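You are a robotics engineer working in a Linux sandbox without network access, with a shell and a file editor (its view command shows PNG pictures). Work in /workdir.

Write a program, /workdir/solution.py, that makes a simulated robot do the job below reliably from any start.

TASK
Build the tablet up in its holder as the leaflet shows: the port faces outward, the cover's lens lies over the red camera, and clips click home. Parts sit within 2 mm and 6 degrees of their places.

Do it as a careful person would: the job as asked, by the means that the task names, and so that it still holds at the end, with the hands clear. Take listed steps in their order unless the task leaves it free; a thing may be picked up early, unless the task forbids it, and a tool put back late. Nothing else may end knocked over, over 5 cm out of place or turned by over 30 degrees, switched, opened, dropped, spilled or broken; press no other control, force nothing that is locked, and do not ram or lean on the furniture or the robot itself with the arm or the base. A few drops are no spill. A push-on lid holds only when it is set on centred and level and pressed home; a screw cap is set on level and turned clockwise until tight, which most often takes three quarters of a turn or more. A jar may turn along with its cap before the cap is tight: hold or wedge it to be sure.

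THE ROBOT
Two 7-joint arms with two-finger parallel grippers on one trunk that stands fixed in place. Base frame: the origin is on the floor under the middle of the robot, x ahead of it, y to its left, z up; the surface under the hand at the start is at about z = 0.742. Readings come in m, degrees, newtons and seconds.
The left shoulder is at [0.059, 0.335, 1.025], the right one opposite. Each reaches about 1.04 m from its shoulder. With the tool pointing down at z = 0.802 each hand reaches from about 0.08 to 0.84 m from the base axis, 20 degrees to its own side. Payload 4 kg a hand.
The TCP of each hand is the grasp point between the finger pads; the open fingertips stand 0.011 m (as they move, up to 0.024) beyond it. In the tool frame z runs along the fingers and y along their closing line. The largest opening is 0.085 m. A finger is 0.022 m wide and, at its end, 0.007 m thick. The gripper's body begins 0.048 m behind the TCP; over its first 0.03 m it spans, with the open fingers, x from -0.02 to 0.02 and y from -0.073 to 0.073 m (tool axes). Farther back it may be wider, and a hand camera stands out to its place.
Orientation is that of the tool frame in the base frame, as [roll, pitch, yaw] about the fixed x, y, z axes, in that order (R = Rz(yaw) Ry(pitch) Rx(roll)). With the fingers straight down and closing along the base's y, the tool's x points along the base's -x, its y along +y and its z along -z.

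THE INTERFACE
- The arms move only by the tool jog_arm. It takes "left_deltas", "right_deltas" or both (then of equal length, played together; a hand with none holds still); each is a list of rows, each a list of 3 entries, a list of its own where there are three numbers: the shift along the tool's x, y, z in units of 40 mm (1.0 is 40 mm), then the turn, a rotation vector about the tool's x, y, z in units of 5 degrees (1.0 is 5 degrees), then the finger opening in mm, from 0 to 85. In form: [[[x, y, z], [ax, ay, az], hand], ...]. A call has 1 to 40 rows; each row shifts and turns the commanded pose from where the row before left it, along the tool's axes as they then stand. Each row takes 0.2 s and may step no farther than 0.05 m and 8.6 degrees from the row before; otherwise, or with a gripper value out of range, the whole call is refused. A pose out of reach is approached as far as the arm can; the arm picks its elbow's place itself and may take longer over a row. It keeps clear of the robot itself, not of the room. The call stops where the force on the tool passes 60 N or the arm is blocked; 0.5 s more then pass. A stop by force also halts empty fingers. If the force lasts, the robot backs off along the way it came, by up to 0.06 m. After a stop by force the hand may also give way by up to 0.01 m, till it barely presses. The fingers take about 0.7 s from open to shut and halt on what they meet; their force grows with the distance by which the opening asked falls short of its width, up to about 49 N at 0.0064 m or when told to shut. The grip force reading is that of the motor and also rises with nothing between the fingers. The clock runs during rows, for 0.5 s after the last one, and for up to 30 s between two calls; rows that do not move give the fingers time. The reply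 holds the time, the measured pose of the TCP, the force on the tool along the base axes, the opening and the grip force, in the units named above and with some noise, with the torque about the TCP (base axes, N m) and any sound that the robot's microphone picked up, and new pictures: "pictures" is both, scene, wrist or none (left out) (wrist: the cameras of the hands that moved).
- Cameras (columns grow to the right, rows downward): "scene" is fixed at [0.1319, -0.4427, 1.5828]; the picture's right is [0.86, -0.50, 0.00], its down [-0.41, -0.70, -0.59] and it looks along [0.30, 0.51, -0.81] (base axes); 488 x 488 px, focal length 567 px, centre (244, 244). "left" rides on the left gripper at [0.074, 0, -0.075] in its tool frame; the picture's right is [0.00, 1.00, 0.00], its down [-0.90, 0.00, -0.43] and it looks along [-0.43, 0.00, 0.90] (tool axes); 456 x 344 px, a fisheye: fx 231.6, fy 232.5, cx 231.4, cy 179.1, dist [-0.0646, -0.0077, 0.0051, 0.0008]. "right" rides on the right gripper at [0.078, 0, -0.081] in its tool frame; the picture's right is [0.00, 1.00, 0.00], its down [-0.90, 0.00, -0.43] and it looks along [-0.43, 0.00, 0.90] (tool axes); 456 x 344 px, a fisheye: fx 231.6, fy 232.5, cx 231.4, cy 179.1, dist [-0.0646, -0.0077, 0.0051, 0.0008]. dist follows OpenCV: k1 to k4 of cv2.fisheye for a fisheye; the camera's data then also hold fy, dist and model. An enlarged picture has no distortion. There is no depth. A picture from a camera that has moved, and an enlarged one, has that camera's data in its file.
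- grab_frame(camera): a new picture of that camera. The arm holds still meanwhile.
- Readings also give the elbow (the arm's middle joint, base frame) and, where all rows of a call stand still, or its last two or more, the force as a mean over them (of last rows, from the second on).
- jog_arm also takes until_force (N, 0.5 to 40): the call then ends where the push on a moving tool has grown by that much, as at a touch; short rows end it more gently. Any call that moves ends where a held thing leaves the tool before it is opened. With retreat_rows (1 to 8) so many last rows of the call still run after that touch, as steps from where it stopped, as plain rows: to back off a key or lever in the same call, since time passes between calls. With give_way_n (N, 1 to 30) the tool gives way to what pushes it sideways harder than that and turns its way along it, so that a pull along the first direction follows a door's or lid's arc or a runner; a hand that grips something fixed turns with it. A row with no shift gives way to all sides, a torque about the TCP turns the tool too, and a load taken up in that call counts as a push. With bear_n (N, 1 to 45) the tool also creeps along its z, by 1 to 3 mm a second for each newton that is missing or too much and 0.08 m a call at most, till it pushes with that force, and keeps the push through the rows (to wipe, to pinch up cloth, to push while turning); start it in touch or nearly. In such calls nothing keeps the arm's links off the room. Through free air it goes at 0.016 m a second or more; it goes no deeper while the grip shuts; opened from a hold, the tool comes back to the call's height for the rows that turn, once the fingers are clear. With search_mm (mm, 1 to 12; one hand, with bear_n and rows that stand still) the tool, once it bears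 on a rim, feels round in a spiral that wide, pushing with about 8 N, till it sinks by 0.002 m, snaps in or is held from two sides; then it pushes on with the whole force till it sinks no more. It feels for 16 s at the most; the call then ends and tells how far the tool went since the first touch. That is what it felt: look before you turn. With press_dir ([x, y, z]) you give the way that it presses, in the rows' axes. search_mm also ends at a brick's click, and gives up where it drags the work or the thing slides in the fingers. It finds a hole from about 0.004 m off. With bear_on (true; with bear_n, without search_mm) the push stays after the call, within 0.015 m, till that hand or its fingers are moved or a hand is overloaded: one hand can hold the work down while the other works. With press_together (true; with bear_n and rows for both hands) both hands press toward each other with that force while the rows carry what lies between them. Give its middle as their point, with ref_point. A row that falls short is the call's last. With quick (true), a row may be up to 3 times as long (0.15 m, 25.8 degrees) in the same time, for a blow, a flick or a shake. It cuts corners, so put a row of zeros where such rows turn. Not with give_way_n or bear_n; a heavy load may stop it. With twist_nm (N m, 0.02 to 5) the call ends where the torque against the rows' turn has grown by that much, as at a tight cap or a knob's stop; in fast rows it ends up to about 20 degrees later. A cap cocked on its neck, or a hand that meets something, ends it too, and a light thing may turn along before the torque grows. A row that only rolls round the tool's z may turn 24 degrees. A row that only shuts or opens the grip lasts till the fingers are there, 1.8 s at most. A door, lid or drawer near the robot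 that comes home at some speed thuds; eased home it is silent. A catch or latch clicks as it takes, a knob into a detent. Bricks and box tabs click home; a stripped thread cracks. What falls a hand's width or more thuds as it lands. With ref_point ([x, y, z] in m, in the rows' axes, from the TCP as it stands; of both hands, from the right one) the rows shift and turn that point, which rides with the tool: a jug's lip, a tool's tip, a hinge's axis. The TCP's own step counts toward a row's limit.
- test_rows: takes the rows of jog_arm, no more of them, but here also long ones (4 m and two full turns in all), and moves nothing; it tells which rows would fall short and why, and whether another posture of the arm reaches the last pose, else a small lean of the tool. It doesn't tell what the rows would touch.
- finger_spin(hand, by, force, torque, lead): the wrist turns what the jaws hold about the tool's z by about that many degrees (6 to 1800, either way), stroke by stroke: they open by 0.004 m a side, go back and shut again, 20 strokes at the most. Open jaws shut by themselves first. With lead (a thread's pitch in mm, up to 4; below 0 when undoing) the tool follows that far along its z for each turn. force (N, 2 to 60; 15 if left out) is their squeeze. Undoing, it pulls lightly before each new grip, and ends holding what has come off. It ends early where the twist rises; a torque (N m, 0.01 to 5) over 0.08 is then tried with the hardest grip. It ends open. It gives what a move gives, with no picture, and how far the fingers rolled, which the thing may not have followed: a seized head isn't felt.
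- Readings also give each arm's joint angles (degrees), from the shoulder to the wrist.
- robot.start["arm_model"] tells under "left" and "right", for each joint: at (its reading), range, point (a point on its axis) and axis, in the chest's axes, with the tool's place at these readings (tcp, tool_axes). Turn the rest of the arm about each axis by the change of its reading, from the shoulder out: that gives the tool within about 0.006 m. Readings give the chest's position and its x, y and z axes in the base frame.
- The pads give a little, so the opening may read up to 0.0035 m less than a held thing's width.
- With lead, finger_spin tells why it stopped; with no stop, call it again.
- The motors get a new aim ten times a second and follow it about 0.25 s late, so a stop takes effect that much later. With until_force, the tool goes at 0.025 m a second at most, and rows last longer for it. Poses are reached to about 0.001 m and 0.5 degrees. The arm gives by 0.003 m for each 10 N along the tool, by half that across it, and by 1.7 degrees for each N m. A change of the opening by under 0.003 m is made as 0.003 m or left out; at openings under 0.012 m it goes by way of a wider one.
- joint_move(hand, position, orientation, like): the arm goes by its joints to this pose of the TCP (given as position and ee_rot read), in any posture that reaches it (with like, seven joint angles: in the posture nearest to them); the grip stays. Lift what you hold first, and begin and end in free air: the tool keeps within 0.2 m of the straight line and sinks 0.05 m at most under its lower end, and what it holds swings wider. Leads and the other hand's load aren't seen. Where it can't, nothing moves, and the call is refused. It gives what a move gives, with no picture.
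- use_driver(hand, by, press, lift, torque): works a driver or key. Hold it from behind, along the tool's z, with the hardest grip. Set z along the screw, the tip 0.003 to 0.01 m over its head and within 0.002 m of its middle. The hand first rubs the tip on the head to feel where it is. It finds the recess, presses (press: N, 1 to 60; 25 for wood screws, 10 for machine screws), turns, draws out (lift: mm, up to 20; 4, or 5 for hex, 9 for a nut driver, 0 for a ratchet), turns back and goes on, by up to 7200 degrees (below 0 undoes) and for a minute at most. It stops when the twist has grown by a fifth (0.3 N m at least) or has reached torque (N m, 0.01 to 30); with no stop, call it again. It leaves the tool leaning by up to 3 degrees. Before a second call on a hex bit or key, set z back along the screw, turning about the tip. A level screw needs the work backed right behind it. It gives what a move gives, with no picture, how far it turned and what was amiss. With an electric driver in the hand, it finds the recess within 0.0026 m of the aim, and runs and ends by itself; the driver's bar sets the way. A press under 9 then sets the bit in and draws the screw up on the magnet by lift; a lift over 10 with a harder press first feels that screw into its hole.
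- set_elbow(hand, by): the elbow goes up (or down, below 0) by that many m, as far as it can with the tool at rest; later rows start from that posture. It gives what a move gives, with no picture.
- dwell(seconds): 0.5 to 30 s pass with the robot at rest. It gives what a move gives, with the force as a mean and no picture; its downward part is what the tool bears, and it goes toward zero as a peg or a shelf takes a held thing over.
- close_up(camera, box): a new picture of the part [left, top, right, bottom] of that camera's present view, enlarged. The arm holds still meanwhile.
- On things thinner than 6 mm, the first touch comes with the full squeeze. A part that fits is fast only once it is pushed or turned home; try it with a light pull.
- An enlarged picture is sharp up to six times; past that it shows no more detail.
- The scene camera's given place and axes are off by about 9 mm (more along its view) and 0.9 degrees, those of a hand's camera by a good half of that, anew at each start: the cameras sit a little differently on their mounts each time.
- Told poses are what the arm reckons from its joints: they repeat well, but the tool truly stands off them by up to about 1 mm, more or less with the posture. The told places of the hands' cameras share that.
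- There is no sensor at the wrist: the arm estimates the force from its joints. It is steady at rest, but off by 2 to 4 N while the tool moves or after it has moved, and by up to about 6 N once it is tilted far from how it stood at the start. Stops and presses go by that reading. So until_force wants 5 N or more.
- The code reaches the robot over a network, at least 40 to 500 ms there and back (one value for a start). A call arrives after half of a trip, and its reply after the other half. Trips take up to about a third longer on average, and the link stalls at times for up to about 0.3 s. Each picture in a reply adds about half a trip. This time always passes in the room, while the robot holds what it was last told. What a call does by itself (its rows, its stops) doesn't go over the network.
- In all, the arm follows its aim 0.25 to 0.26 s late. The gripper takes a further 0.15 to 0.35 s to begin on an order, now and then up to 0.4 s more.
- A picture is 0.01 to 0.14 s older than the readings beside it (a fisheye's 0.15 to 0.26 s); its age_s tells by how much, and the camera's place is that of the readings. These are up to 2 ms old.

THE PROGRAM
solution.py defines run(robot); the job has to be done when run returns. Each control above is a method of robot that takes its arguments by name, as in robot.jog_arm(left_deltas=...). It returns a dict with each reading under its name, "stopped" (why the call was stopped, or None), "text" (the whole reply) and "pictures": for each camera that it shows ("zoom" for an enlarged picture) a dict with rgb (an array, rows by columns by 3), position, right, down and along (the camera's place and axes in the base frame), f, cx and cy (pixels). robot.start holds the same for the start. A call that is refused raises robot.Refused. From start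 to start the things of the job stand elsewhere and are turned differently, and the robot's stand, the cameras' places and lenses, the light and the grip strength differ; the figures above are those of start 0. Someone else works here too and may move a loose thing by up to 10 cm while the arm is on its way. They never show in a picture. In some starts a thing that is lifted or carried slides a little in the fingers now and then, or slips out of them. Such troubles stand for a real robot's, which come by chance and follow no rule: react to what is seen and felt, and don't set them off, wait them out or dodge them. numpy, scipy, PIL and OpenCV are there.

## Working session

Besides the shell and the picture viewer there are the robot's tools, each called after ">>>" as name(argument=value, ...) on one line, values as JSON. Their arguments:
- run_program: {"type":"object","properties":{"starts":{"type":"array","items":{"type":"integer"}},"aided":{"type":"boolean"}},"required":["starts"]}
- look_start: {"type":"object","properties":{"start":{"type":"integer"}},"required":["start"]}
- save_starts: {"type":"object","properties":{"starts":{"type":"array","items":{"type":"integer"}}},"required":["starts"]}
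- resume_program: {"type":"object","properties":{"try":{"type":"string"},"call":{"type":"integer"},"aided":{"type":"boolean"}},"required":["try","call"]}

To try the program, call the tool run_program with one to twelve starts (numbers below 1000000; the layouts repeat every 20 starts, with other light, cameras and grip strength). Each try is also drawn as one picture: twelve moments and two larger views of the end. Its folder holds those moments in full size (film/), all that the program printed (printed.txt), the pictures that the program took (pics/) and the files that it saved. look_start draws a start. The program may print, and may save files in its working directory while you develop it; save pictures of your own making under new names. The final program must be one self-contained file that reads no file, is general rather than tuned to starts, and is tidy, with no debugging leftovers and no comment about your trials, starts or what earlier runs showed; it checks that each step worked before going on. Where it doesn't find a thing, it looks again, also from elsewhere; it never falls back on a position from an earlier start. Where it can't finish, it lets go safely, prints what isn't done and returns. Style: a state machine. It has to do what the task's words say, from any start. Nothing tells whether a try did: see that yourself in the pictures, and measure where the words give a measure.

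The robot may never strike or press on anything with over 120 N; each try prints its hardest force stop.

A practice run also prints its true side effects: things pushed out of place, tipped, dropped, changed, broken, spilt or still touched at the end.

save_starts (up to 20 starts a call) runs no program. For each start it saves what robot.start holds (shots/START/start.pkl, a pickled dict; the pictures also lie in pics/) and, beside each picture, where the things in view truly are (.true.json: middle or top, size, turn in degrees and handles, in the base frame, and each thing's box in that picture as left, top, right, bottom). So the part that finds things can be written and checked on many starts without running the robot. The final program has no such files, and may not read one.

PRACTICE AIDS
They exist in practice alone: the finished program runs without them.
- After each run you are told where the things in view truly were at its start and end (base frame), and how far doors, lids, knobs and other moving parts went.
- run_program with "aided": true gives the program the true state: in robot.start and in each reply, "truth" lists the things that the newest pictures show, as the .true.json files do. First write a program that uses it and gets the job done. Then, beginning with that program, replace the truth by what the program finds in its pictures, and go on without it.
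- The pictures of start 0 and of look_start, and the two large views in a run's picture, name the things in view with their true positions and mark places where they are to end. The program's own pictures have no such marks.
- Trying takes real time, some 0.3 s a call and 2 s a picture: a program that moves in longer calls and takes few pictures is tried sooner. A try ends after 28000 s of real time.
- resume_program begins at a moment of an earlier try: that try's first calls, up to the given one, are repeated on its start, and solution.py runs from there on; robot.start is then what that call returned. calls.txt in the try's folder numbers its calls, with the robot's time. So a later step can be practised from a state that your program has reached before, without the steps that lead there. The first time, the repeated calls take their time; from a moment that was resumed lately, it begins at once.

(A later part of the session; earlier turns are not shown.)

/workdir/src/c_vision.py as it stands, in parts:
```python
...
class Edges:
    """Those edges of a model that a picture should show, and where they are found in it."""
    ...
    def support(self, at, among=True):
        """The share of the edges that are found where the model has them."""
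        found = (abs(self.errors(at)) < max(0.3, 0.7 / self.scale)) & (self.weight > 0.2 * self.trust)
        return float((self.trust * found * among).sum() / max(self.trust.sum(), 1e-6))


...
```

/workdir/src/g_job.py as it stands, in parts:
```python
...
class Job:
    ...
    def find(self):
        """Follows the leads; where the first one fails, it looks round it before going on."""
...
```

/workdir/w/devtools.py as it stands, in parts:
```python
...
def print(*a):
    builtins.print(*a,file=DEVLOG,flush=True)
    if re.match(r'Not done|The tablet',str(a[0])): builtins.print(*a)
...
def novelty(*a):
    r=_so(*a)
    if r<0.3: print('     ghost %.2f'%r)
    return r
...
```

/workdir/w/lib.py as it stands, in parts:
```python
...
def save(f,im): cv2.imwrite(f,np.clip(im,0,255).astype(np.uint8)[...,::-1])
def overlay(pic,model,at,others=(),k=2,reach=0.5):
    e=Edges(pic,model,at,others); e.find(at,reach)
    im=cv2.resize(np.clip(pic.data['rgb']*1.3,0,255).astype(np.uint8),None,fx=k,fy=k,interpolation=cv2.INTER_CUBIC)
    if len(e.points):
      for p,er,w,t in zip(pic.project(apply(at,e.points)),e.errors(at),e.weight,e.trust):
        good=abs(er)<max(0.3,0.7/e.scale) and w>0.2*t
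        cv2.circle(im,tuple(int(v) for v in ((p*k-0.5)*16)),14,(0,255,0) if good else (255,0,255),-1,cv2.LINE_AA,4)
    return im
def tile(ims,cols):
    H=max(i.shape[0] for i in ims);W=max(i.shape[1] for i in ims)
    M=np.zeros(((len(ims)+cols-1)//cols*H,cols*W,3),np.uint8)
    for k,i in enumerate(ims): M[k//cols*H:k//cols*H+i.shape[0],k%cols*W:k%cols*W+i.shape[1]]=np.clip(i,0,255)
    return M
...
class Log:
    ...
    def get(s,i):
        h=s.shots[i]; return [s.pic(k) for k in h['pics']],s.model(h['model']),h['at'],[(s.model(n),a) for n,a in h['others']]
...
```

```bash
cd /workdir; cat w/devtools.py; cat w/mkresume.py; cat w/lib.py; cat w/pv.py; cat w/ed.py
```

```text
import pickle, time
np.set_printoptions(suppress=True,precision=2,linewidth=170)
import builtins,re
DEVLOG=open('dev.txt','w')
def print(*a):
    builtins.print(*a,file=DEVLOG,flush=True)
    if re.match(r'Not done|The tablet',str(a[0])): builtins.print(*a)
class Rec:
    def __init__(s,robot):
        s.r=robot; s.start=robot.start; s.Refused=robot.Refused; s.n=0; s.t=0
    def __getattr__(s,name):
        f=getattr(s.r,name)
        def g(**kw):
            r=s.last=f(**kw); s.n+=1; s.t=r.get('time',s.t)
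            for l in r['text'].split('\n'):
                if 'out of reach' in l: print('   [%d] %s'%(s.n,l[:250]))
                if l.startswith('heard'): print('   [%d] %s'%(s.n,l[:200]), r.get('heard'))
            if r.get('stopped') and 'as much as was asked' not in r['stopped']: print('   [%d] STOP %s'%(s.n,r['stopped'][:200]))
            return r
        return g
SHOTS=[]; PICS={}; JOB=[]; DEPTH=[0]; WINDS=[]
def NAME(m):
    n=next((k for k,v in globals().items() if v is m),None)
    return n or getattr(m,'label',None) or [PARTS.index(p) for p in getattr(m,'parts',[])]
_stand_ins=stand_ins
def stand_ins(part):
    out=_stand_ins(part)
    for s,k in zip(out,(2,1,3)): s.model.label='%s/%d'%(NAME(part.model),k)
    return out
_assembly=assembly
def assembly(parts):
    m=_assembly(parts); m.parts=list(parts); return m
def pic_id(pic):
    if not hasattr(pic,'id'):
        pic.id=len(PICS)
        PICS[pic.id]=dict(data={k:v for k,v in pic.data.items() if k!='rgb'},png=cv2.imencode('.png',pic.data['rgb'][...,::-1])[1],camera=pic.camera,gain=pic.gain,hand=getattr(pic,'hand',None),width=getattr(pic,'width',None))
    return pic.id
def shot(tag,pics,model,at,others=(),start=None):
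    SHOTS.append(dict(tag=tag,pics=[pic_id(p) for p in pics],at=at,start=start,model=NAME(model),others=[(NAME(m),a) for m,a in others]))
    return len(SHOTS)-1
_look=Arm.look
def look(self,point,half):
    p=_look(self,point,half); p.width=self.width; pic_id(p); return p
Arm.look=look
_read=Arm.read
def read(self,reply):
    _read(self,reply)
    if hasattr(self,'shoulder'): WINDS.append((self.sign,self.wind(self.at),tilt_of(self.at),*self.at[:3,3],*reply[self.side+'_joint angles']))
Arm.read=read
_feel=Arm.feel
def feel(self,goal):
    r=_feel(self,goal); print('     feel',r and round(r,1),'tips %.1f'%(self.at[2,3]-tip_depth(self.width)),'rel',(inverse(pose(*goal[:3,3]))@self.at)[:3,3],self.reply[self.side+'_wrist_force']); return r
Arm.feel=feel
_move=Arm.move
def move(self,*g,**k):
    r=_move(self,*g,**k)
    if 'bear_n' in k: print('     bear',k['bear_n'],'z %.1f'%self.at[2,3],self.reply[self.side+'_wrist_force'])
    elif 'opening' in k and k.get('rest',0)>3: print('     fingers %.1f -> %.1f, %.0f N'%(k['opening'],self.width,self.squeeze),self.reply[self.side+'_wrist_force'])
    return r
Arm.move=move
def logged(name):
    f=globals()[name]
    def g(pictures,model,start,*a,**k):
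        DEPTH[0]+=1
        try: at,q=f(pictures,model,start,*a,**k)
        finally: DEPTH[0]-=1
        if not DEPTH[0]:
            others=k.get('others',(a[1] if len(a)>1 else ()) if name=='fit' else a[0])
            i=shot(JOB[0].state_name+' '+JOB[0].part.name,pictures,model,at,others,start); n=NAME(model)
            print('     #%d %s %s q=%.2f'%(i,name,n if isinstance(n,str) else 'built',q),at[:3,3],'yaw %.1f tilt %.1f'%(yaw_of(at),tilt_of(at)),'d',untwist(inverse(start)@at))
        return at,q
    globals()[name]=g
logged('fit'); logged('fit_freely')
_pinpoint=pinpoint
def pinpoint(*a):
    r=_pinpoint(*a); print('     pinpoint %.2f'%r[0]); return r
_so=novelty
def novelty(*a):
    r=_so(*a)
    if r<0.3: print('     ghost %.2f'%r)
    return r
_inplace=Job.in_place
def in_place(self,part,at,tablet):
    print('     offset',part.name,untwist(inverse(tablet@part.slot)@at)); return _inplace(self,part,at,tablet)
Job.in_place=in_place
_gather=Job.gather_leads
def gather(self,views):
    r=_gather(self,views); print('     leads',[(*a[:3,3].round().tolist(),round(yaw_of(a))) for a in r[:5]]); return r
Job.gather_leads=gather
_step=Job.step
def step(self,state):
    JOB[:]=[self]; self.state_name=state.name; R=self.arms[0].robot
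    print('%s %s [call %d, %.0f s, cpu %.0f]'%(state.name,self.part.name,R.n,R.t,time.process_time()))
    if state is State.PICK:
        g=self.grip; print('     grip',g.arm.side,'hand',g.hand[:3,3],'yaw %.0f'%yaw_of(g.hand),'rel',untwist(inverse(g.source)@g.hand),'w %.1f room %.1f bite %.1f'%(g.width,g.room,g.bite),g.direct,'cost %.2f'%g.cost,'expo %.0f'%g.arm.exposure(g.hand))
    r=_step(self,state)
    if state is State.SET_UP:
        for a in self.arms: print(a.side,a.tablet[:3,3],yaw_of(a.tablet),untwist(a.mount),a.gain)
    return r
Job.step=step
_run=run
def run(robot):
    try: _run(Rec(robot))
    finally:
        j=JOB[0]
        pickle.dump(dict(shots=SHOTS,pics=PICS,winds=WINDS,busy=np.uint8(j.bench.busy*255),mat=j.bench.colour,views=[(p.id,m,h) for p,m,h in j.views],cal={a.side:dict(mount=a.mount,gain=a.gain,tablet=a.tablet,camera=a.camera) for a in j.arms}),open('log.pkl','wb'))
# mkresume.py RUN NDONE ARM x y z yaw -> w/resume.py
from lib import *
import sys,base64
L=Log(sys.argv[1]); k=int(L.dir.split('start')[-1])
st=pickle.load(open(f'/workdir/shots/{k%20}/start.pkl','rb'))
cal={}
for side in ('left','right'):
    d={a:(np.array(b).tolist() if not isinstance(b,str) else b) for a,b in st['pictures'][side].items() if a!='rgb'}
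    cal[side]=dict(wide=d,**{a:np.array(b).tolist() for a,b in L.L['cal'][side].items()})
open('/workdir/w/resume.py','w').write(f'''
CAL={cal!r}
_init=Job.__init__
def init(self,robot):
    robot.start=dict(robot.start,pictures={{s:dict(CAL[s]['wide'],rgb=np.zeros((344,456,3),np.uint8)) for s in CAL}})
    _init(self,robot)
    for a in self.arms:
        for n in ('mount','gain','tablet','camera'): setattr(a,n,np.array(CAL[a.side][n]))
    for a in self.arms:
        a.camera=inverse(a.at)@Picture(robot.grab_frame(camera=a.side)['pictures'][a.side]).told
    self.arm=self.arms[{int(sys.argv[3]=='right')}]
Job.__init__=init
def set_up(self):
    self.done=PARTS[:{sys.argv[2]}]; self.built=assembly(self.done)
    self.arm.rise(CRUISE)
    self.bench=Bench(mat_colour(self.arm)); self.take_views(SURVEY_TILES[0],8); self.mat=Mat(self.bench.colour,[v[0] for v in self.views],self.arm.tablet)
    self.begin(PARTS[{sys.argv[2]}])
    lead={list(map(float,sys.argv[4:8]))}
    if not lead: return State.CHOOSE
    self.at=self.lost_at=pose(*lead); self.leads=[self.resting(self.at)]
    return State.FIND
Job.set_up=set_up
_accept=Job.accept
def accept(self):
    r=_accept(self); return State.FINISH if len(self.done)>={sys.argv[2]}+{sys.argv[8] if len(sys.argv)>8 else 1} else r
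Job.accept=accept
''')
import glob,json,pickle,time,os
for _f in sorted(glob.glob('/workdir/src/[a-z]_*.py')): exec(compile(open(_f).read(),_f,'exec'))
np.set_printoptions(suppress=True,precision=2,linewidth=160)
def load(f):
    j=json.load(open(f.replace('.png','.json')))
    j={k:(np.array(v) if isinstance(v,list) else v) for k,v in j.items()}
    j['rgb']=cv2.imread(f)[...,::-1].copy(); j['name']=f.split('/')[-1][:3]
    return j
def zooms(run): return [load(f) for f in sorted(glob.glob(f'/workdir/runs/{run}*/pics/*zoom.png'))]
def save(f,im): cv2.imwrite(f,np.clip(im,0,255).astype(np.uint8)[...,::-1])
def overlay(pic,model,at,others=(),k=2,reach=0.5):
    e=Edges(pic,model,at,others); e.find(at,reach)
    im=cv2.resize(np.clip(pic.data['rgb']*1.3,0,255).astype(np.uint8),None,fx=k,fy=k,interpolation=cv2.INTER_CUBIC)
    if len(e.points):
      for p,er,w,t in zip(pic.project(apply(at,e.points)),e.errors(at),e.weight,e.trust):
        good=abs(er)<max(0.3,0.7/e.scale) and w>0.2*t
        cv2.circle(im,tuple(int(v) for v in ((p*k-0.5)*16)),14,(0,255,0) if good else (255,0,255),-1,cv2.LINE_AA,4)
    return im
def tile(ims,cols):
    H=max(i.shape[0] for i in ims);W=max(i.shape[1] for i in ims)
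    M=np.zeros(((len(ims)+cols-1)//cols*H,cols*W,3),np.uint8)
    for k,i in enumerate(ims): M[k//cols*H:k//cols*H+i.shape[0],k%cols*W:k%cols*W+i.shape[1]]=np.clip(i,0,255)
    return M
def orthoview(pic,O,u0,u1,v0,v1,s,z=0,step=5):
    g=lattice(u0+(np.arange(int((u1-u0)*s))+.5)/s,v1-(np.arange(int((v1-v0)*s))+.5)/s,z)
    m=np.float32(pic.project(apply(O,g))-0.5)
    im=np.clip(cv2.remap(pic.data['rgb'],m[...,0],m[...,1],cv2.INTER_CUBIC)*1.25,0,255).astype(np.uint8); o=im.copy()
    if not step: return im
    for u in np.arange(np.ceil(u0/step)*step,u1,step):
        x=int((u-u0)*s); cv2.line(o,(x,0),(x,im.shape[0]),(255,0,255),1)
        for a in (im,o): cv2.putText(a,'%g'%u,(x+2,10),0,0.35,(255,255,255),1)
    for v in np.arange(np.ceil(v0/step)*step,v1,step):
        y=int((v1-v)*s); cv2.line(o,(0,y),(im.shape[1],y),(255,0,255),1)
        for a in (im,o): cv2.putText(a,'%g'%v,(2,y-2),0,0.35,(255,255,255),1)
    return cv2.addWeighted(im,0.6,o,0.4,0)
def pics18():
    C=pickle.load(open('/workdir/w/cals.pkl','rb'))
    return {d['name']:Picture(d,C['18l' if int(d['name'])<120 else '18r'][0]) for d in zooms('005')}
NAMES={'tablet speaker':'SPEAKER','antenna block':'ANTENNA','vibration motor':'MOTOR','charging port board':'PORT','large camera':'LARGE_CAMERA','small camera':'SMALL_CAMERA','tablet main board':'BOARD','tablet battery':'BATTERY','battery bridge':'BRIDGE','shield can':'SHIELD','card reader':'READER','modem module':'MODEM','tablet back cover':'COVER','tablet pen':'PEN'}
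def truth(k):
    out={}
    for c in ('scene','left','right'):
        for t in json.load(open(f'/workdir/shots/{k%20}/pics/000_{c}.true.json'))['things']:
            if t['name'] in NAMES: out[(t['name'],tuple(t['centre']))]=t
    return [(NAMES[t['name']],pose(t['centre'][0]*1e3,t['centre'][1]*1e3,t['foot_top_z'][0]*1e3,t['yaw']),t['tilt']) for t in out.values()]
def colours(pic,model,at):
    g=lattice(np.arange(-model.size[0]/2,model.size[0]/2,0.4),np.arange(-model.size[1]/2,model.size[1]/2,0.4),model.face).reshape(-1,3)
    P=apply(at,g); idx,_,top=cast([(model,at)],pic.eye,P-pic.eye)
    px=pic.project(P); ok=pic.inside(px)&top&(idx>=0)
    col=np.concatenate([pic.sample(c[None])[0] for c in np.array_split(px,len(px)//30000+1)]); nm=np.array([s.colour for s in model.solids])[idx]
    return {n:np.median(col[ok&(nm==n)],0) for n in set(nm[ok])}
def shots(run):
    out=pickle.load(open(glob.glob(f'/workdir/runs/{run}*/shots.pkl')[0],'rb'))
    for i,s in enumerate(out):
        p=Picture(dict(s['data'],rgb=cv2.imdecode(s['png'],1)[...,::-1]),gain=s['gain']); p.camera=s['camera']; p.hand=s['hand']; p.width=s['width']
        if s['hand'] is not None: p.blockers=[(fingers(s['width']),s['hand'])]
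        s['pic']=p; s['m']=globals().get(s['model']); s['o']=[(globals()[n],a) for n,a in s['others'] if n in globals()]; s['i']=i
    return out
class Log:
    def __init__(s,run):
        s.dir=min(glob.glob(f'/workdir/runs/{run}*'),key=len); s.L=pickle.load(open(s.dir+'/log.pkl','rb')); s.shots=s.L['shots']; s.cache={}
    def pic(s,i):
        if i not in s.cache:
            d=s.L['pics'][i]; p=Picture(dict(d['data'],rgb=cv2.imdecode(d['png'],1)[...,::-1]),gain=d['gain']); p.camera=d['camera']; p.hand=d['hand']; p.width=d['width']
            if d['hand'] is not None: p.blockers=[(fingers(d['width']),d['hand'])]
            s.cache[i]=p
        return s.cache[i]
    def model(s,n):
        if isinstance(n,str) and '/' in n: return next(s.model for p in PARTS if p.model is globals()[n[:-2]] for s,k in zip(stand_ins(p),(2,1,3)) if k==int(n[-1]))
        if isinstance(n,str): return globals()[n]
        k=tuple(n)
        if k not in s.cache: s.cache[k]=assembly([PARTS[i] for i in n])
        return s.cache[k]
    def get(s,i):
        h=s.shots[i]; return [s.pic(k) for k in h['pics']],s.model(h['model']),h['at'],[(s.model(n),a) for n,a in h['others']]
def label(im,t):
    im=np.ascontiguousarray(im); cv2.putText(im,t,(4,16),0,0.55,(255,255,0),1,cv2.LINE_AA); return im
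def fake_job(L,done=()):
    k=int(L.dir.split('start')[-1]); st=pickle.load(open(f'/workdir/shots/{k%20}/start.pkl','rb'))
    class R: start=st
    j=Job(R)
    for a in j.arms:
        for n in ('mount','gain','tablet','camera'): setattr(a,n,L.L['cal'][a.side][n])
    j.done=[PARTS[i] for i in done]; j.built=assembly(j.done); j.bench=Bench(L.L.get("mat",(38,112,140))); j.bench.busy=np.float32(L.L['busy'])/255
    return j
# pv.py RUN cols size call...  : zoom pictures by call number
from lib import *
import sys
d=glob.glob(f'/workdir/runs/{sys.argv[1]}*')[0]
calls=[int(l.split()[0]) for l in open(d+'/calls.txt') if 'close_up' in l]; files=sorted(glob.glob(d+'/pics/*zoom.png'),key=lambda f:int(f.split('/')[-1].split('_')[0]))
print(len(calls),len(files)); off=len(calls)-len(files); M=dict(zip(calls[off:],files)); print(calls[off:][:5])
sz=int(sys.argv[3]); want=[c for a in sys.argv[4:] for c in range(int(a.split('-')[0]),int(a.split('-')[-1])+1) if c in M]
save('/workdir/w/a.png',tile([label(cv2.resize(np.clip(load(M[c])['rgb']*1.2,0,255).astype(np.uint8),(sz,sz),interpolation=cv2.INTER_AREA),str(c)) for c in want],int(sys.argv[2])))
def sub(f,a,b,cnt=1):
    f='/workdir/src/'+f if not f.startswith('/') else f
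    s=open(f).read(); assert a in s,(f,a); open(f,'w').write(s.replace(a,b,cnt))
def between(f,a,b,new):
    f='/workdir/src/'+f if not f.startswith('/') else f
    s=open(f).read(); i=s.index(a); j=s.index(b,i+1) if b else len(s); open(f,'w').write(s[:i]+new+s[j:])
```

```bash
cd /workdir; grep -n "INSPECT" runs/063_start519/dev.txt; awk '/^INSPECT/{p=1} /^FIND pen|^CHOOSE cover.*xxx/{p=0} p' runs/063_start519/dev.txt | grep -v "ghost\|fit PEN" | cut -c1-200 | head -110; grep -h "fit ANTENNA\|offset antenna\|fit_freely ANTENNA" runs/063_start519/dev.txt
```

```text
690:INSPECT right bridge [call 660, 1568 s, cpu 385]
754:INSPECT left speaker [call 699, 1643 s, cpu 397]
INSPECT right bridge [call 660, 1568 s, cpu 385]
     #240 fit built q=0.55 [570.98  40.95 753.62] yaw -89.9 tilt 0.0 d [-0.2  -0.08 -0.04 -0.   -0.02 -0.05]
     #241 fit built q=0.63 [570.81  40.94 753.62] yaw -90.0 tilt 0.0 d [-0.2  -0.25 -0.04 -0.    0.01 -0.17]
     #242 fit built q=0.66 [570.36  40.81 753.67] yaw -90.0 tilt 0.0 d [-0.07 -0.7   0.01 -0.    0.02 -0.25]
     #243 fit SPEAKER q=0.29 [541.51 121.81 753.61] yaw -81.8 tilt 0.4 d [ 0.06  0.73  0.01 -0.23  0.31  8.04]
left speaker: no longer seen in its place
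     #244 fit SPEAKER q=0.98 [540.36 -40.11 753.66] yaw -90.2 tilt 0.2 d [-0.05  0.07  0.02 -0.23  0.03 -0.2 ]
     offset right speaker [-0.05  0.07  0.02 -0.23  0.03 -0.2 ]
     #245 fit LARGE_CAMERA q=0.95 [612.39 119.15 753.58] yaw -89.5 tilt 1.3 d [-0.09 -0.39 -0.03 -0.92  0.87  0.36]
     offset large camera [-0.09 -0.39 -0.03 -0.92  0.87  0.36]
     #246 fit ANTENNA q=0.50 [579.93 123.36 753.6 ] yaw -90.1 tilt 0.9 d [ 0.61 -0.84 -0.    0.32  0.87 -0.23]
     offset antenna [ 0.61 -0.84 -0.    0.32  0.87 -0.23]
     #247 fit SMALL_CAMERA q=0.92 [614.87 -23.76 753.63] yaw -89.7 tilt 1.3 d [ 0.04 -0.44 -0.02 -0.5   1.21  0.36]
     offset small camera [ 0.04 -0.44 -0.02 -0.5   1.21  0.36]
     #248 fit PORT q=0.88 [602.85 -43.98 753.61] yaw -90.2 tilt 0.9 d [-0.23 -0.44 -0.03  0.08 -0.9  -0.15]
     offset port board [-0.23 -0.44 -0.03  0.08 -0.9  -0.15]
     #249 fit MOTOR q=0.96 [575.29 -39.64 753.64] yaw -87.1 tilt 1.8 d [-0.55  0.   -0.    1.72  0.54  2.92]
     offset vibration motor [-0.55  0.   -0.    1.72  0.54  2.92]
     #250 fit BOARD q=0.75 [610.45  41.28 753.64] yaw -90.0 tilt 1.7 d [-0.32  0.14  0.02  1.72  0.05 -0.04]
     offset main board [-0.32  0.14  0.02  1.72  0.05 -0.04]
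     #251 fit MODEM q=1.00 [616.23  10.21 755.59] yaw -89.8 tilt 1.3 d [-0.24  0.41 -0.02 -1.33  0.12  0.2 ]
     offset modem [-0.24  0.41 -0.02 -1.33  0.12  0.2 ]
     #252 fit READER q=0.77 [616.28  72.63 755.65] yaw -90.2 tilt 0.6 d [-0.66  0.48  0.02 -0.16  0.53 -0.23]
     offset card reader [-0.66  0.48  0.02 -0.16  0.53 -0.23]
     #253 fit SHIELD q=0.69 [613.73  41.52 755.58] yaw -90.2 tilt 0.3 d [-0.55  0.42 -0.04  0.04 -0.29 -0.2 ]
     offset shield can [-0.55  0.42 -0.04  0.04 -0.29 -0.2 ]
     #254 fit BATTERY q=0.81 [549.26  74.16 753.68] yaw -89.9 tilt 1.4 d [-0.23  0.47  0.05 -0.75  1.11  0.05]
     offset left battery [-0.23  0.47  0.05 -0.75  1.11  0.05]
     #255 fit BATTERY q=0.88 [548.92   7.75 753.63] yaw -90.2 tilt 0.5 d [ 0.18  0.09  0.02 -0.3  -0.37 -0.27]
     offset right battery [ 0.18  0.09  0.02 -0.3  -0.37 -0.27]
     #256 fit BRIDGE q=0.72 [592.35  74.11 756.03] yaw -90.1 tilt 1.6 d [-0.15  0.06  0.    1.59  0.27 -0.13]
     offset left bridge [-0.15  0.06  0.    1.59  0.27 -0.13]
     #257 fit BRIDGE q=0.77 [592.38   7.72 756.02] yaw -90.1 tilt 1.6 d [ 0.24  0.05  0.01  1.51 -0.69 -0.09]
     offset right bridge [ 0.24  0.05  0.01  1.51 -0.69 -0.09]
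CHOOSE left speaker [call 669, 1586 s, cpu 388]
FIND left speaker [call 669, 1586 s, cpu 388]
     pinpoint 0.81
     #258 fit_freely SPEAKER q=0.65 [541.11 125.23 753.72] yaw 96.6 tilt 0.1 d [-0.2   0.18  0.06  0.01  0.08 -1.1 ]
     #259 fit built q=0.60 [570.49  40.79 753.65] yaw -89.9 tilt 0.0 d [-0.05 -0.57 -0.01  0.    0.   -0.13]
     offset left speaker [  -3.47    0.72    0.07    0.12   -0.01 -173.45]
APPROACH left speaker [call 671, 1592 s, cpu 391]
     #260 fit_freely SPEAKER q=0.74 [542.14 125.5  753.75] yaw 96.3 tilt 0.2 d [ 0.15 -1.06  0.03 -0.01 -0.29 -0.28]
     #261 fit_freely SPEAKER q=0.73 [541.08 125.38 756.13] yaw 96.7 tilt 0.4 d [ 0.15  0.01  2.42 -0.3  -0.37  0.08]
PICK left speaker [call 673, 1599 s, cpu 394]
     grip left hand [541.08 125.38 782.73] yaw 7 rel [ 0.   0.  26.6  0.   0.  90. ] w 22.0 room 2.2 bite 2.8 True cost -0.95 expo 0
     feel 780.1 tips 756.6 rel [ 0.12 -0.08  5.87] [0.0, 0.0, 3.9]
     fingers 17.0 -> 22.4, 28 N [1.1, 0.6, 2.2]
CARRY left speaker [call 680, 1612 s, cpu 394]
SEAT left speaker [call 681, 1614 s, cpu 394]
     #262 fit SPEAKER q=0.69 [540.68 121.58 765.24] yaw -89.9 tilt 1.3 d [ 0.37  0.46 -0.25  1.17  0.68  0.05]
     #263 fit built q=0.59 [571.17  40.99 753.6 ] yaw -89.9 tilt 0.0 d [-0.23  0.34 -0.06 -0.02 -0.03 -0.02]
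     feel 783.0 tips 759.1 rel [-0.42  0.1   7.78] [1.7, 0.5, 1.6]
     #264 fit SPEAKER q=0.73 [540.54 121.87 762.27] yaw -89.5 tilt 1.5 d [-0.09  0.26 -0.15  1.13  0.98  0.44]
     #265 fit built q=0.58 [571.26  40.79 753.63] yaw -89.9 tilt 0.0 d [-0.02  0.43 -0.03 -0.01 -0.02 -0.01]
     feel 782.6 tips 758.7 rel [-0.58  0.03  7.21] [0.9, 0.4, 2.2]
     fingers 25.5 -> 26.0, 0 N [1.1, -0.1, -0.1]
CHECK left speaker [call 693, 1630 s, cpu 395]
     pinpoint 0.89
     #266 fit_freely SPEAKER q=0.99 [539.91 121.45 753.69] yaw 89.7 tilt 0.0 d [ 0.02 -0.01  0.03 -0.03  0.   -1.26]
     #267 fit built q=0.63 [570.25  40.79 753.63] yaw -89.9 tilt 0.0 d [-0.03 -0.59 -0.03  0.   -0.01 -0.09]
     offset left speaker [  0.31  -0.26   0.07   0.01  -0.05 179.63]
PRESS left speaker [call 695, 1632 s, cpu 397]
     feel 784.4 tips 760.5 rel [-0.04 -0.12  5.86] [-0.5, 1.3, 1.3]
CHOOSE left speaker [call 699, 1643 s, cpu 397]
INSPECT left speaker [call 699, 1643 s, cpu 397]
     #268 fit built q=0.56 [570.75  40.66 753.64] yaw -89.8 tilt 0.0 d [ 0.12  0.15 -0.01  0.   -0.01  0.1 ]
     #269 fit built q=0.64 [570.58  40.86 753.62] yaw -89.9 tilt 0.0 d [-0.09 -0.02 -0.04  0.    0.01  0.  ]
     #270 fit built q=0.68 [570.37  40.62 753.64] yaw -90.0 tilt 0.0 d [ 0.16 -0.23 -0.02  0.    0.01 -0.09]
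     #271 fit SPEAKER q=0.99 [540.45 -40.31 753.64] yaw -90.2 tilt 0.2 d [-0.08  0.05  0.02 -0.22  0.01 -0.26]
     offset right speaker [-0.08  0.05  0.02 -0.22  0.01 -0.26]
     #272 fit LARGE_CAMERA q=0.93 [612.21 118.95 753.61] yaw -89.2 tilt 1.2 d [-0.14 -0.26 -0.02 -0.76  0.89  0.57]
     offset large camera [-0.14 -0.26 -0.02 -0.76  0.89  0.57]
     #273 fit ANTENNA q=0.50 [579.69 123.1  753.63] yaw -90.0 tilt 0.7 d [ 0.6  -0.76 -0.    0.12  0.72 -0.16]
     offset antenna [ 0.6  -0.76 -0.    0.12  0.72 -0.16]
     #274 fit SMALL_CAMERA q=0.95 [614.91 -23.82 753.61] yaw -89.2 tilt 1.7 d [-0.04 -0.49 -0.02 -0.15  1.68  0.8 ]
     offset small camera [-0.04 -0.49 -0.02 -0.15  1.68  0.8 ]
     #275 fit PORT q=0.89 [602.95 -44.13 753.61] yaw -90.0 tilt 0.9 d [-0.23 -0.45 -0.02 -0.08 -0.93 -0.03]
     offset port board [-0.23 -0.45 -0.02 -0.08 -0.93 -0.03]
     #276 fit MOTOR q=0.95 [575.39 -39.81 753.63] yaw -87.1 tilt 1.6 d [-0.57 -0.01 -0.    1.53  0.57  2.88]
     offset vibration motor [-0.57 -0.01 -0.    1.53  0.57  2.88]
     #277 fit BOARD q=0.75 [610.23  41.22 753.66] yaw -89.9 tilt 2.2 d [-0.28  0.15  0.05  2.14  0.24  0.03]
     offset main board [-0.28  0.15  0.05  2.14  0.24  0.03]
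     #278 fit MODEM q=0.95 [616.11  10.22 755.6 ] yaw -89.7 tilt 1.1 d [-0.27  0.47 -0.01 -1.12  0.18  0.17]
     offset modem [-0.27  0.47 -0.01 -1.12  0.18  0.17]
     #279 fit READER q=0.76 [616.14  72.77 755.63] yaw -89.7 tilt 1.2 d [-0.82  0.62  0.01  0.32  1.12  0.21]
     offset card reader [-0.82  0.62  0.01  0.32  1.12  0.21]
     #280 fit SHIELD q=0.70 [613.59  41.52 755.58] yaw -90.2 tilt 0.3 d [-0.57  0.51 -0.04  0.05 -0.34 -0.28]
     offset shield can [-0.57  0.51 -0.04  0.05 -0.34 -0.28]
     #281 fit BATTERY q=0.81 [548.99  74.12 753.66] yaw -89.8 tilt 1.4 d [-0.3   0.48  0.04 -0.84  1.1   0.08]
     offset left battery [-0.3   0.48  0.04 -0.84  1.1   0.08]
     #282 fit BATTERY q=0.89 [548.76   7.68 753.66] yaw -90.2 tilt 0.6 d [ 0.14  0.11  0.04 -0.45 -0.43 -0.34]
     offset right battery [ 0.14  0.11  0.04 -0.45 -0.43 -0.34]
     #283 fit BRIDGE q=0.72 [592.12  74.12 756.03] yaw -90.0 tilt 1.6 d [-0.22  0.11  0.01  1.56  0.46 -0.15]
     offset left bridge [-0.22  0.11  0.01  1.56  0.46 -0.15]
     #284 fit BRIDGE q=0.73 [592.25   7.68 756.02] yaw -90.0 tilt 1.6 d [ 0.23  0.11  0.01  1.33 -0.92 -0.07]
     offset right bridge [ 0.23  0.11  0.01  1.33 -0.92 -0.07]
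     #285 fit SPEAKER q=0.79 [539.93 121.41 753.65] yaw -90.3 tilt 0.5 d [ 0.14 -0.53  0.02 -0.39  0.28 -0.49]
     offset left speaker [ 0.14 -0.53  0.02 -0.39  0.28 -0.49]
CHOOSE cover [call 705, 1651 s, cpu 400]
     leads [(535.0, 256.0, 742.0, 3), (613.0, 260.0, 742.0, -179), (541.0, 174.0, 742.0, -175), (415.0, -372.0, 742.0, 87)]
FIND cover [call 705, 1651 s, cpu 420]
     pinpoint 0.83
     #286 fit_freely COVER q=0.94 [534.99 257.49 740.31] yaw 4.3 tilt 0.3 d [-0.21  0.14  1.45  0.26  0.09 -0.19]
APPROACH cover [call 707, 1677 s, cpu 433]
     #287 fit_freely COVER q=0.94 [534.99 257.53 740.77] yaw 4.3 tilt 0.3 d [ 0.01  0.04  0.47 -0.13 -0.38 -0.01]
PICK cover [call 709, 1693 s, cpu 433]
     grip left hand [534.99 257.53 775.8 ] yaw 4 rel [ 0.    0.   35.03  0.    0.    0.  ] w 28.0 room 11.5 bite 9.0 True cost -0.55 expo 0
     feel None tips 753.0 rel [0.21 0.37 0.2 ] [0.4, 0.0, 0.3]
     fingers 23.0 -> 27.9, 28 N [0.8, -0.3, 1.0]
CARRY cover [call 715, 1704 s, cpu 433]
     #81 fit_freely ANTENNA q=1.00 [ 360.9  -118.27  741.81] yaw 41.9 tilt 0.1 d [ 0.01  0.08 -0.05  0.04 -0.05 -1.27]
     #82 fit_freely ANTENNA q=0.99 [ 361.03 -118.2   741.76] yaw 41.8 tilt 0.3 d [ 0.14 -0.03 -0.05  0.26  0.16 -0.04]
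     #83 fit_freely ANTENNA q=1.00 [461.16 -15.45 741.8 ] yaw 70.9 tilt 0.0 d [-0.05 -0.05 -0.05  0.05 -0.   -1.28]
     #84 fit_freely ANTENNA q=0.99 [461.22 -15.5  741.76] yaw 70.8 tilt 0.3 d [-0.03 -0.08 -0.05  0.21  0.19 -0.09]
     #85 fit ANTENNA q=1.00 [579.87 122.57 765.43] yaw -89.2 tilt 0.6 d [ 0.22  0.27 -0.07  0.59 -0.06  0.57]
     #87 fit_freely ANTENNA q=1.00 [580.38 122.7  753.61] yaw 89.5 tilt 0.1 d [-0.06 -0.08 -0.05  0.07  0.02 -0.03]
     offset antenna [  0.24   0.29   0.01  -0.01   0.1  179.4 ]
     #246 fit ANTENNA q=0.50 [579.93 123.36 753.6 ] yaw -90.1 tilt 0.9 d [ 0.61 -0.84 -0.    0.32  0.87 -0.23]
     offset antenna [ 0.61 -0.84 -0.    0.32  0.87 -0.23]
     #273 fit ANTENNA q=0.50 [579.69 123.1  753.63] yaw -90.0 tilt 0.7 d [ 0.6  -0.76 -0.    0.12  0.72 -0.16]
     offset antenna [ 0.6  -0.76 -0.    0.12  0.72 -0.16]
```

```bash
cd /workdir; awk '/^CARRY cover/{p=1} /^FIND pen/{p=0} p' runs/063_start519/dev.txt | grep -v "ghost\|fit PEN" | cut -c1-200 | grep -v "pinpoint 0.[12]" | head -70; grep -n FAULT runs/063_start519/dev.txt; cd w; cat > t1.py <<'E'
from lib import *
L=Log('063_start519')
ims=[]
for i in (246,273):
    p,m,at,o=L.get(i); ims.append(overlay(p[0],m,at,o,k=2))
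save('/workdir/w/a.png',tile(ims,2))
E
python3 t1.py
```

```text
CARRY cover [call 715, 1704 s, cpu 433]
FAULT 1 part in tablet [ 85.74 -68.2   17.61] after 0 0 0
cover, carry: let fall by the harness
RECOVER cover [call 717, 1714 s, cpu 433]
FIND cover [call 718, 1715 s, cpu 433]
     pinpoint 0.73
     #288 fit_freely COVER q=0.97 [491.54 -62.14 750.97] yaw -92.1 tilt 7.5 d [ 0.6   1.01  3.11  7.31  1.48 -0.39]
APPROACH cover [call 720, 1722 s, cpu 447]
     #289 fit_freely COVER q=0.92 [491.49 -62.12 751.71] yaw -92.2 tilt 7.8 d [-0.04  0.04  0.74  0.3   0.21 -0.1 ]
PICK cover [call 722, 1739 s, cpu 448]
     grip left hand [486.82 -62.59 786.53] yaw 88 rel [ -0.4    0.    35.13  -2.72   0.   179.98] w 28.0 room 5.6 bite 8.9 True cost -0.29 expo 0
     feel None tips 763.9 rel [-0.32 -0.01  0.47] [-0.2, -0.7, 0.6]
     fingers 23.0 -> 27.9, 28 N [0.4, 0.2, 0.3]
CARRY cover [call 728, 1750 s, cpu 448]
SEAT cover [call 729, 1753 s, cpu 448]
     #290 fit COVER q=0.96 [570.41  81.2  768.7 ] yaw -90.0 tilt 0.2 d [-0.61 -0.39  0.29 -0.16  0.09  0.16]
     #291 fit built q=0.76 [570.31  41.1  753.59] yaw -89.9 tilt 0.0 d [-0.32 -0.29 -0.07 -0.02 -0.01 -0.03]
     feel 792.2 tips 768.7 rel [ 0.45 -0.02  6.97] [0.5, -0.1, 2.2]
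     fingers 31.5 -> 31.2, 0 N [0.8, 0.0, 0.2]
CHECK cover [call 736, 1765 s, cpu 448]
     pinpoint 0.78
     #292 fit_freely COVER q=0.88 [570.97  40.81 757.18] yaw -90.0 tilt 0.4 d [-0.03  0.37  0.52 -0.25 -0.34  0.  ]
     #293 fit built q=0.99 [570.37  40.58 754.17] yaw -89.8 tilt 0.0 d [ 0.19 -0.23  0.51  0.   -0.01  0.05]
     offset cover [-0.23  0.6   0.01 -0.25 -0.33 -0.13]
PRESS cover [call 738, 1767 s, cpu 463]
     feel 803.2 tips 779.3 rel [-0.11  0.3   6.66] [-0.9, 0.3, 5.1]
     bear 15 z 803.0 [-4.1, 2.4, 14.6]
   [743] heard: snap snap
     bear 30 z 802.2 [-9.9, 6.0, 30.0]
CHOOSE cover [call 745, 1795 s, cpu 463]
     pinpoint 0.45
     leads [(421.0, 45.0, 742.0, 167), (198.0, 145.0, 740.0, 89), (615.0, -395.0, 742.0, 0), (742.0, -112.0, 740.0, 93), (752.0, -8.0, 740.0, 81)]
33:FAULT 1 part in tablet [-109.35  -64.04   16.07] after 0 0 0
96:FAULT 1 part in tablet [ 80.19 -39.96  16.77] after 0 0 0
166:FAULT 1 part in tablet [-56.76 -20.46  16.58] after 0 0 0
202:FAULT 1 part in tablet [  7.28 -68.83  16.88] after 0 0 0
263:FAULT 1 part in tablet [-4.89 32.34 16.24] after 0 0 0
321:FAULT 1 part in tablet [-88.37 -28.66  16.39] after 0 0 0
357:FAULT 1 part in tablet [-115.94  -29.62   17.09] after 0 0 0
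398:FAULT 1 part in tablet [ 55.43 -51.77  15.9 ] after 0 0 0
439:FAULT 1 part in tablet [49.01 49.62 16.5 ] after 0 0 0
543:FAULT 1 part in tablet [ 52.29 -71.51  15.86] after 0 0 0
800:FAULT 1 part in tablet [ 85.74 -68.2   17.61] after 0 0 0
```

View /workdir/w/a.png

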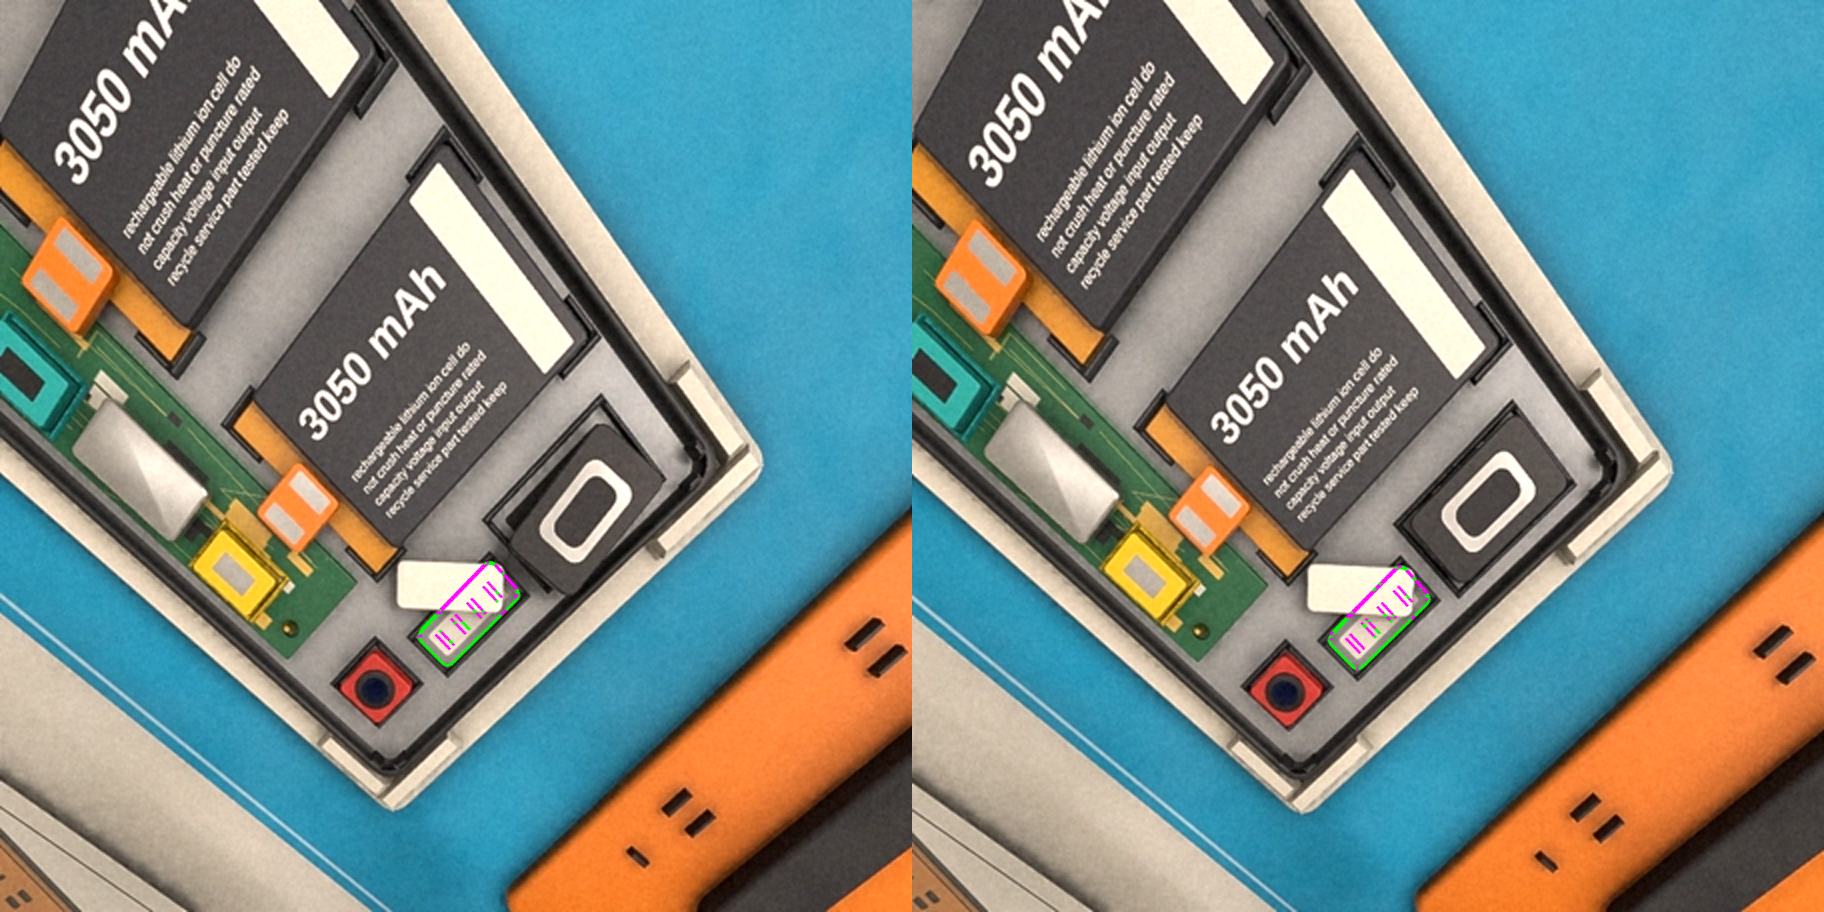

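```bash
cd /workdir/w; cat > t2.py <<'E'
from lib import *
import collections
S=collections.defaultdict(list)
for d in sorted(glob.glob('/workdir/runs/0[4-6]*/log.pkl')):
    run=d.split('/')[-2]
    try: L=Log(run)
    except Exception as e: continue
    for i,h in enumerate(L.shots):
        if h['tag'].startswith('INSPECT') and isinstance(h['model'],str):
            p,m,at,o=L.get(i)
            e=Edges(p[0],m,at,o); e.find(at,0.5)
            s=e.support(at); n=novelty(p[0],m,at,o)
            S[h['model']].append((round(s,2),round(n,2),run,i))
pickle.dump(S,open('insp.pkl','wb'))
for k,v in S.items():
    print(k,len(v),'lowest support',sorted(v)[:4]); print('      lowest novelty',sorted(v,key=lambda a:a[1])[:4])
E
time python3 t2.py
```

```text
SPEAKER 46 lowest support [(0.27, 0.19, '063_start519', 243), (0.54, 0.38, '044_start300', 151), (0.55, 0.41, '044_start308', 133), (0.63, 0.59, '044_start308', 132)]
      lowest novelty [(0.27, 0.19, '063_start519', 243), (0.54, 0.38, '044_start300', 151), (0.55, 0.41, '044_start308', 133), (0.72, 0.52, '044_start305', 114)]
LARGE_CAMERA 23 lowest support [(0.73, 0.1, '044_start300', 152), (0.85, 0.09, '044_start305', 116), (0.85, 0.11, '046_start311', 124), (0.86, 0.07, '044_start308', 134)]
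      lowest novelty [(0.96, 0.05, '063_start517', 1128), (0.91, 0.06, '044_start312', 116), (0.89, 0.06, '045_start309', 127), (0.96, 0.07, '044_start302', 126)]
ANTENNA 23 lowest support [(0.5, 0.03, '063_start519', 273), (0.5, 0.04, '063_start519', 246), (0.9, 0.16, '044_start300', 153), (0.9, 0.16, '044_start308', 135)]
      lowest novelty [(0.5, 0.03, '063_start519', 273), (0.5, 0.04, '063_start519', 246), (0.9, 0.16, '044_start300', 153), (1.0, 0.16, '044_start302', 127)]
SMALL_CAMERA 23 lowest support [(0.67, 0.02, '044_start308', 136), (0.69, 0.03, '045_start309', 129), (0.7, 0.04, '044_start300', 154), (0.75, 0.05, '050_start318', 129)]
      lowest novelty [(0.67, 0.02, '044_start308', 136), (0.95, 0.02, '050_start313', 119), (0.94, 0.02, '050_start316', 122), (0.91, 0.03, '044_start312', 118)]
PORT 23 lowest support [(0.67, 0.14, '044_start302', 129), (0.69, 0.12, '044_start317', 127), (0.69, 0.13, '046_start304', 127), (0.71, 0.11, '063_start517', 1131)]
      lowest novelty [(0.71, 0.11, '063_start517', 1131), (0.8, 0.12, '044_start305', 119), (0.77, 0.12, '044_start308', 137), (0.69, 0.12, '044_start317', 127)]
MOTOR 23 lowest support [(0.59, 0.14, '046_start304', 128), (0.64, 0.11, '050_start313', 121), (0.71, 0.08, '063_start517', 1132), (0.73, 0.06, '045_start310', 129)]
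      lowest novelty [(0.8, 0.03, '050_start316', 124), (0.83, 0.05, '050_start327', 118), (0.76, 0.06, '044_start317', 128), (0.73, 0.06, '045_start310', 129)]
BOARD 23 lowest support [(0.57, 0.07, '044_start308', 139), (0.67, 0.13, '046_start311', 129), (0.68, 0.14, '050_start318', 132), (0.68, 0.21, '044_start305', 121)]
      lowest novelty [(0.57, 0.07, '044_start308', 139), (0.7, 0.11, '044_start312', 121), (0.69, 0.12, '046_start304', 129), (0.72, 0.12, '063_start513', 295)]
MODEM 23 lowest support [(0.83, 0.51, '063_start519', 278), (0.84, 0.51, '044_start300', 158), (0.85, 0.39, '044_start312', 122), (0.86, 0.38, '050_start316', 126)]
      lowest novelty [(0.87, 0.35, '044_start305', 122), (0.98, 0.37, '044_start308', 140), (0.95, 0.37, '045_start303', 125), (0.92, 0.37, '046_start304', 130)]
READER 23 lowest support [(0.74, 0.34, '050_start327', 121), (0.76, 0.44, '044_start308', 141), (0.76, 0.45, '045_start309', 134), (0.79, 0.34, '063_start519', 279)]
      lowest novelty [(0.84, 0.34, '050_start306', 133), (0.74, 0.34, '050_start327', 121), (0.79, 0.34, '063_start519', 279), (0.94, 0.37, '063_start510', 403)]
SHIELD 23 lowest support [(0.67, 0.49, '044_start300', 160), (0.67, 0.52, '046_start307', 133), (0.68, 0.53, '050_start327', 122), (0.69, 0.53, '063_start519', 253)]
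      lowest novelty [(0.72, 0.48, '063_start513', 298), (0.67, 0.49, '044_start300', 160), (0.74, 0.49, '050_start313', 125), (0.72, 0.49, '050_start315', 148)]
BATTERY 46 lowest support [(0.76, 0.64, '044_start308', 144), (0.8, 0.69, '063_start519', 281), (0.81, 0.69, '063_start519', 254), (0.82, 0.62, '045_start309', 137)]
      lowest novelty [(0.82, 0.62, '045_start309', 137), (0.76, 0.64, '044_start308', 144), (0.84, 0.64, '045_start309', 136), (0.83, 0.65, '044_start308', 143)]
BRIDGE 46 lowest support [(0.46, 0.19, '044_start308', 146), (0.53, 0.23, '050_start313', 128), (0.56, 0.21, '050_start306', 137), (0.57, 0.25, '063_start517', 1140)]
      lowest novelty [(0.58, 0.17, '044_start308', 145), (0.46, 0.19, '044_start308', 146), (0.65, 0.21, '044_start300', 163), (0.56, 0.21, '050_start306', 137)]
real	0m37.586s
user	0m36.571s
sys	0m0.822s
```

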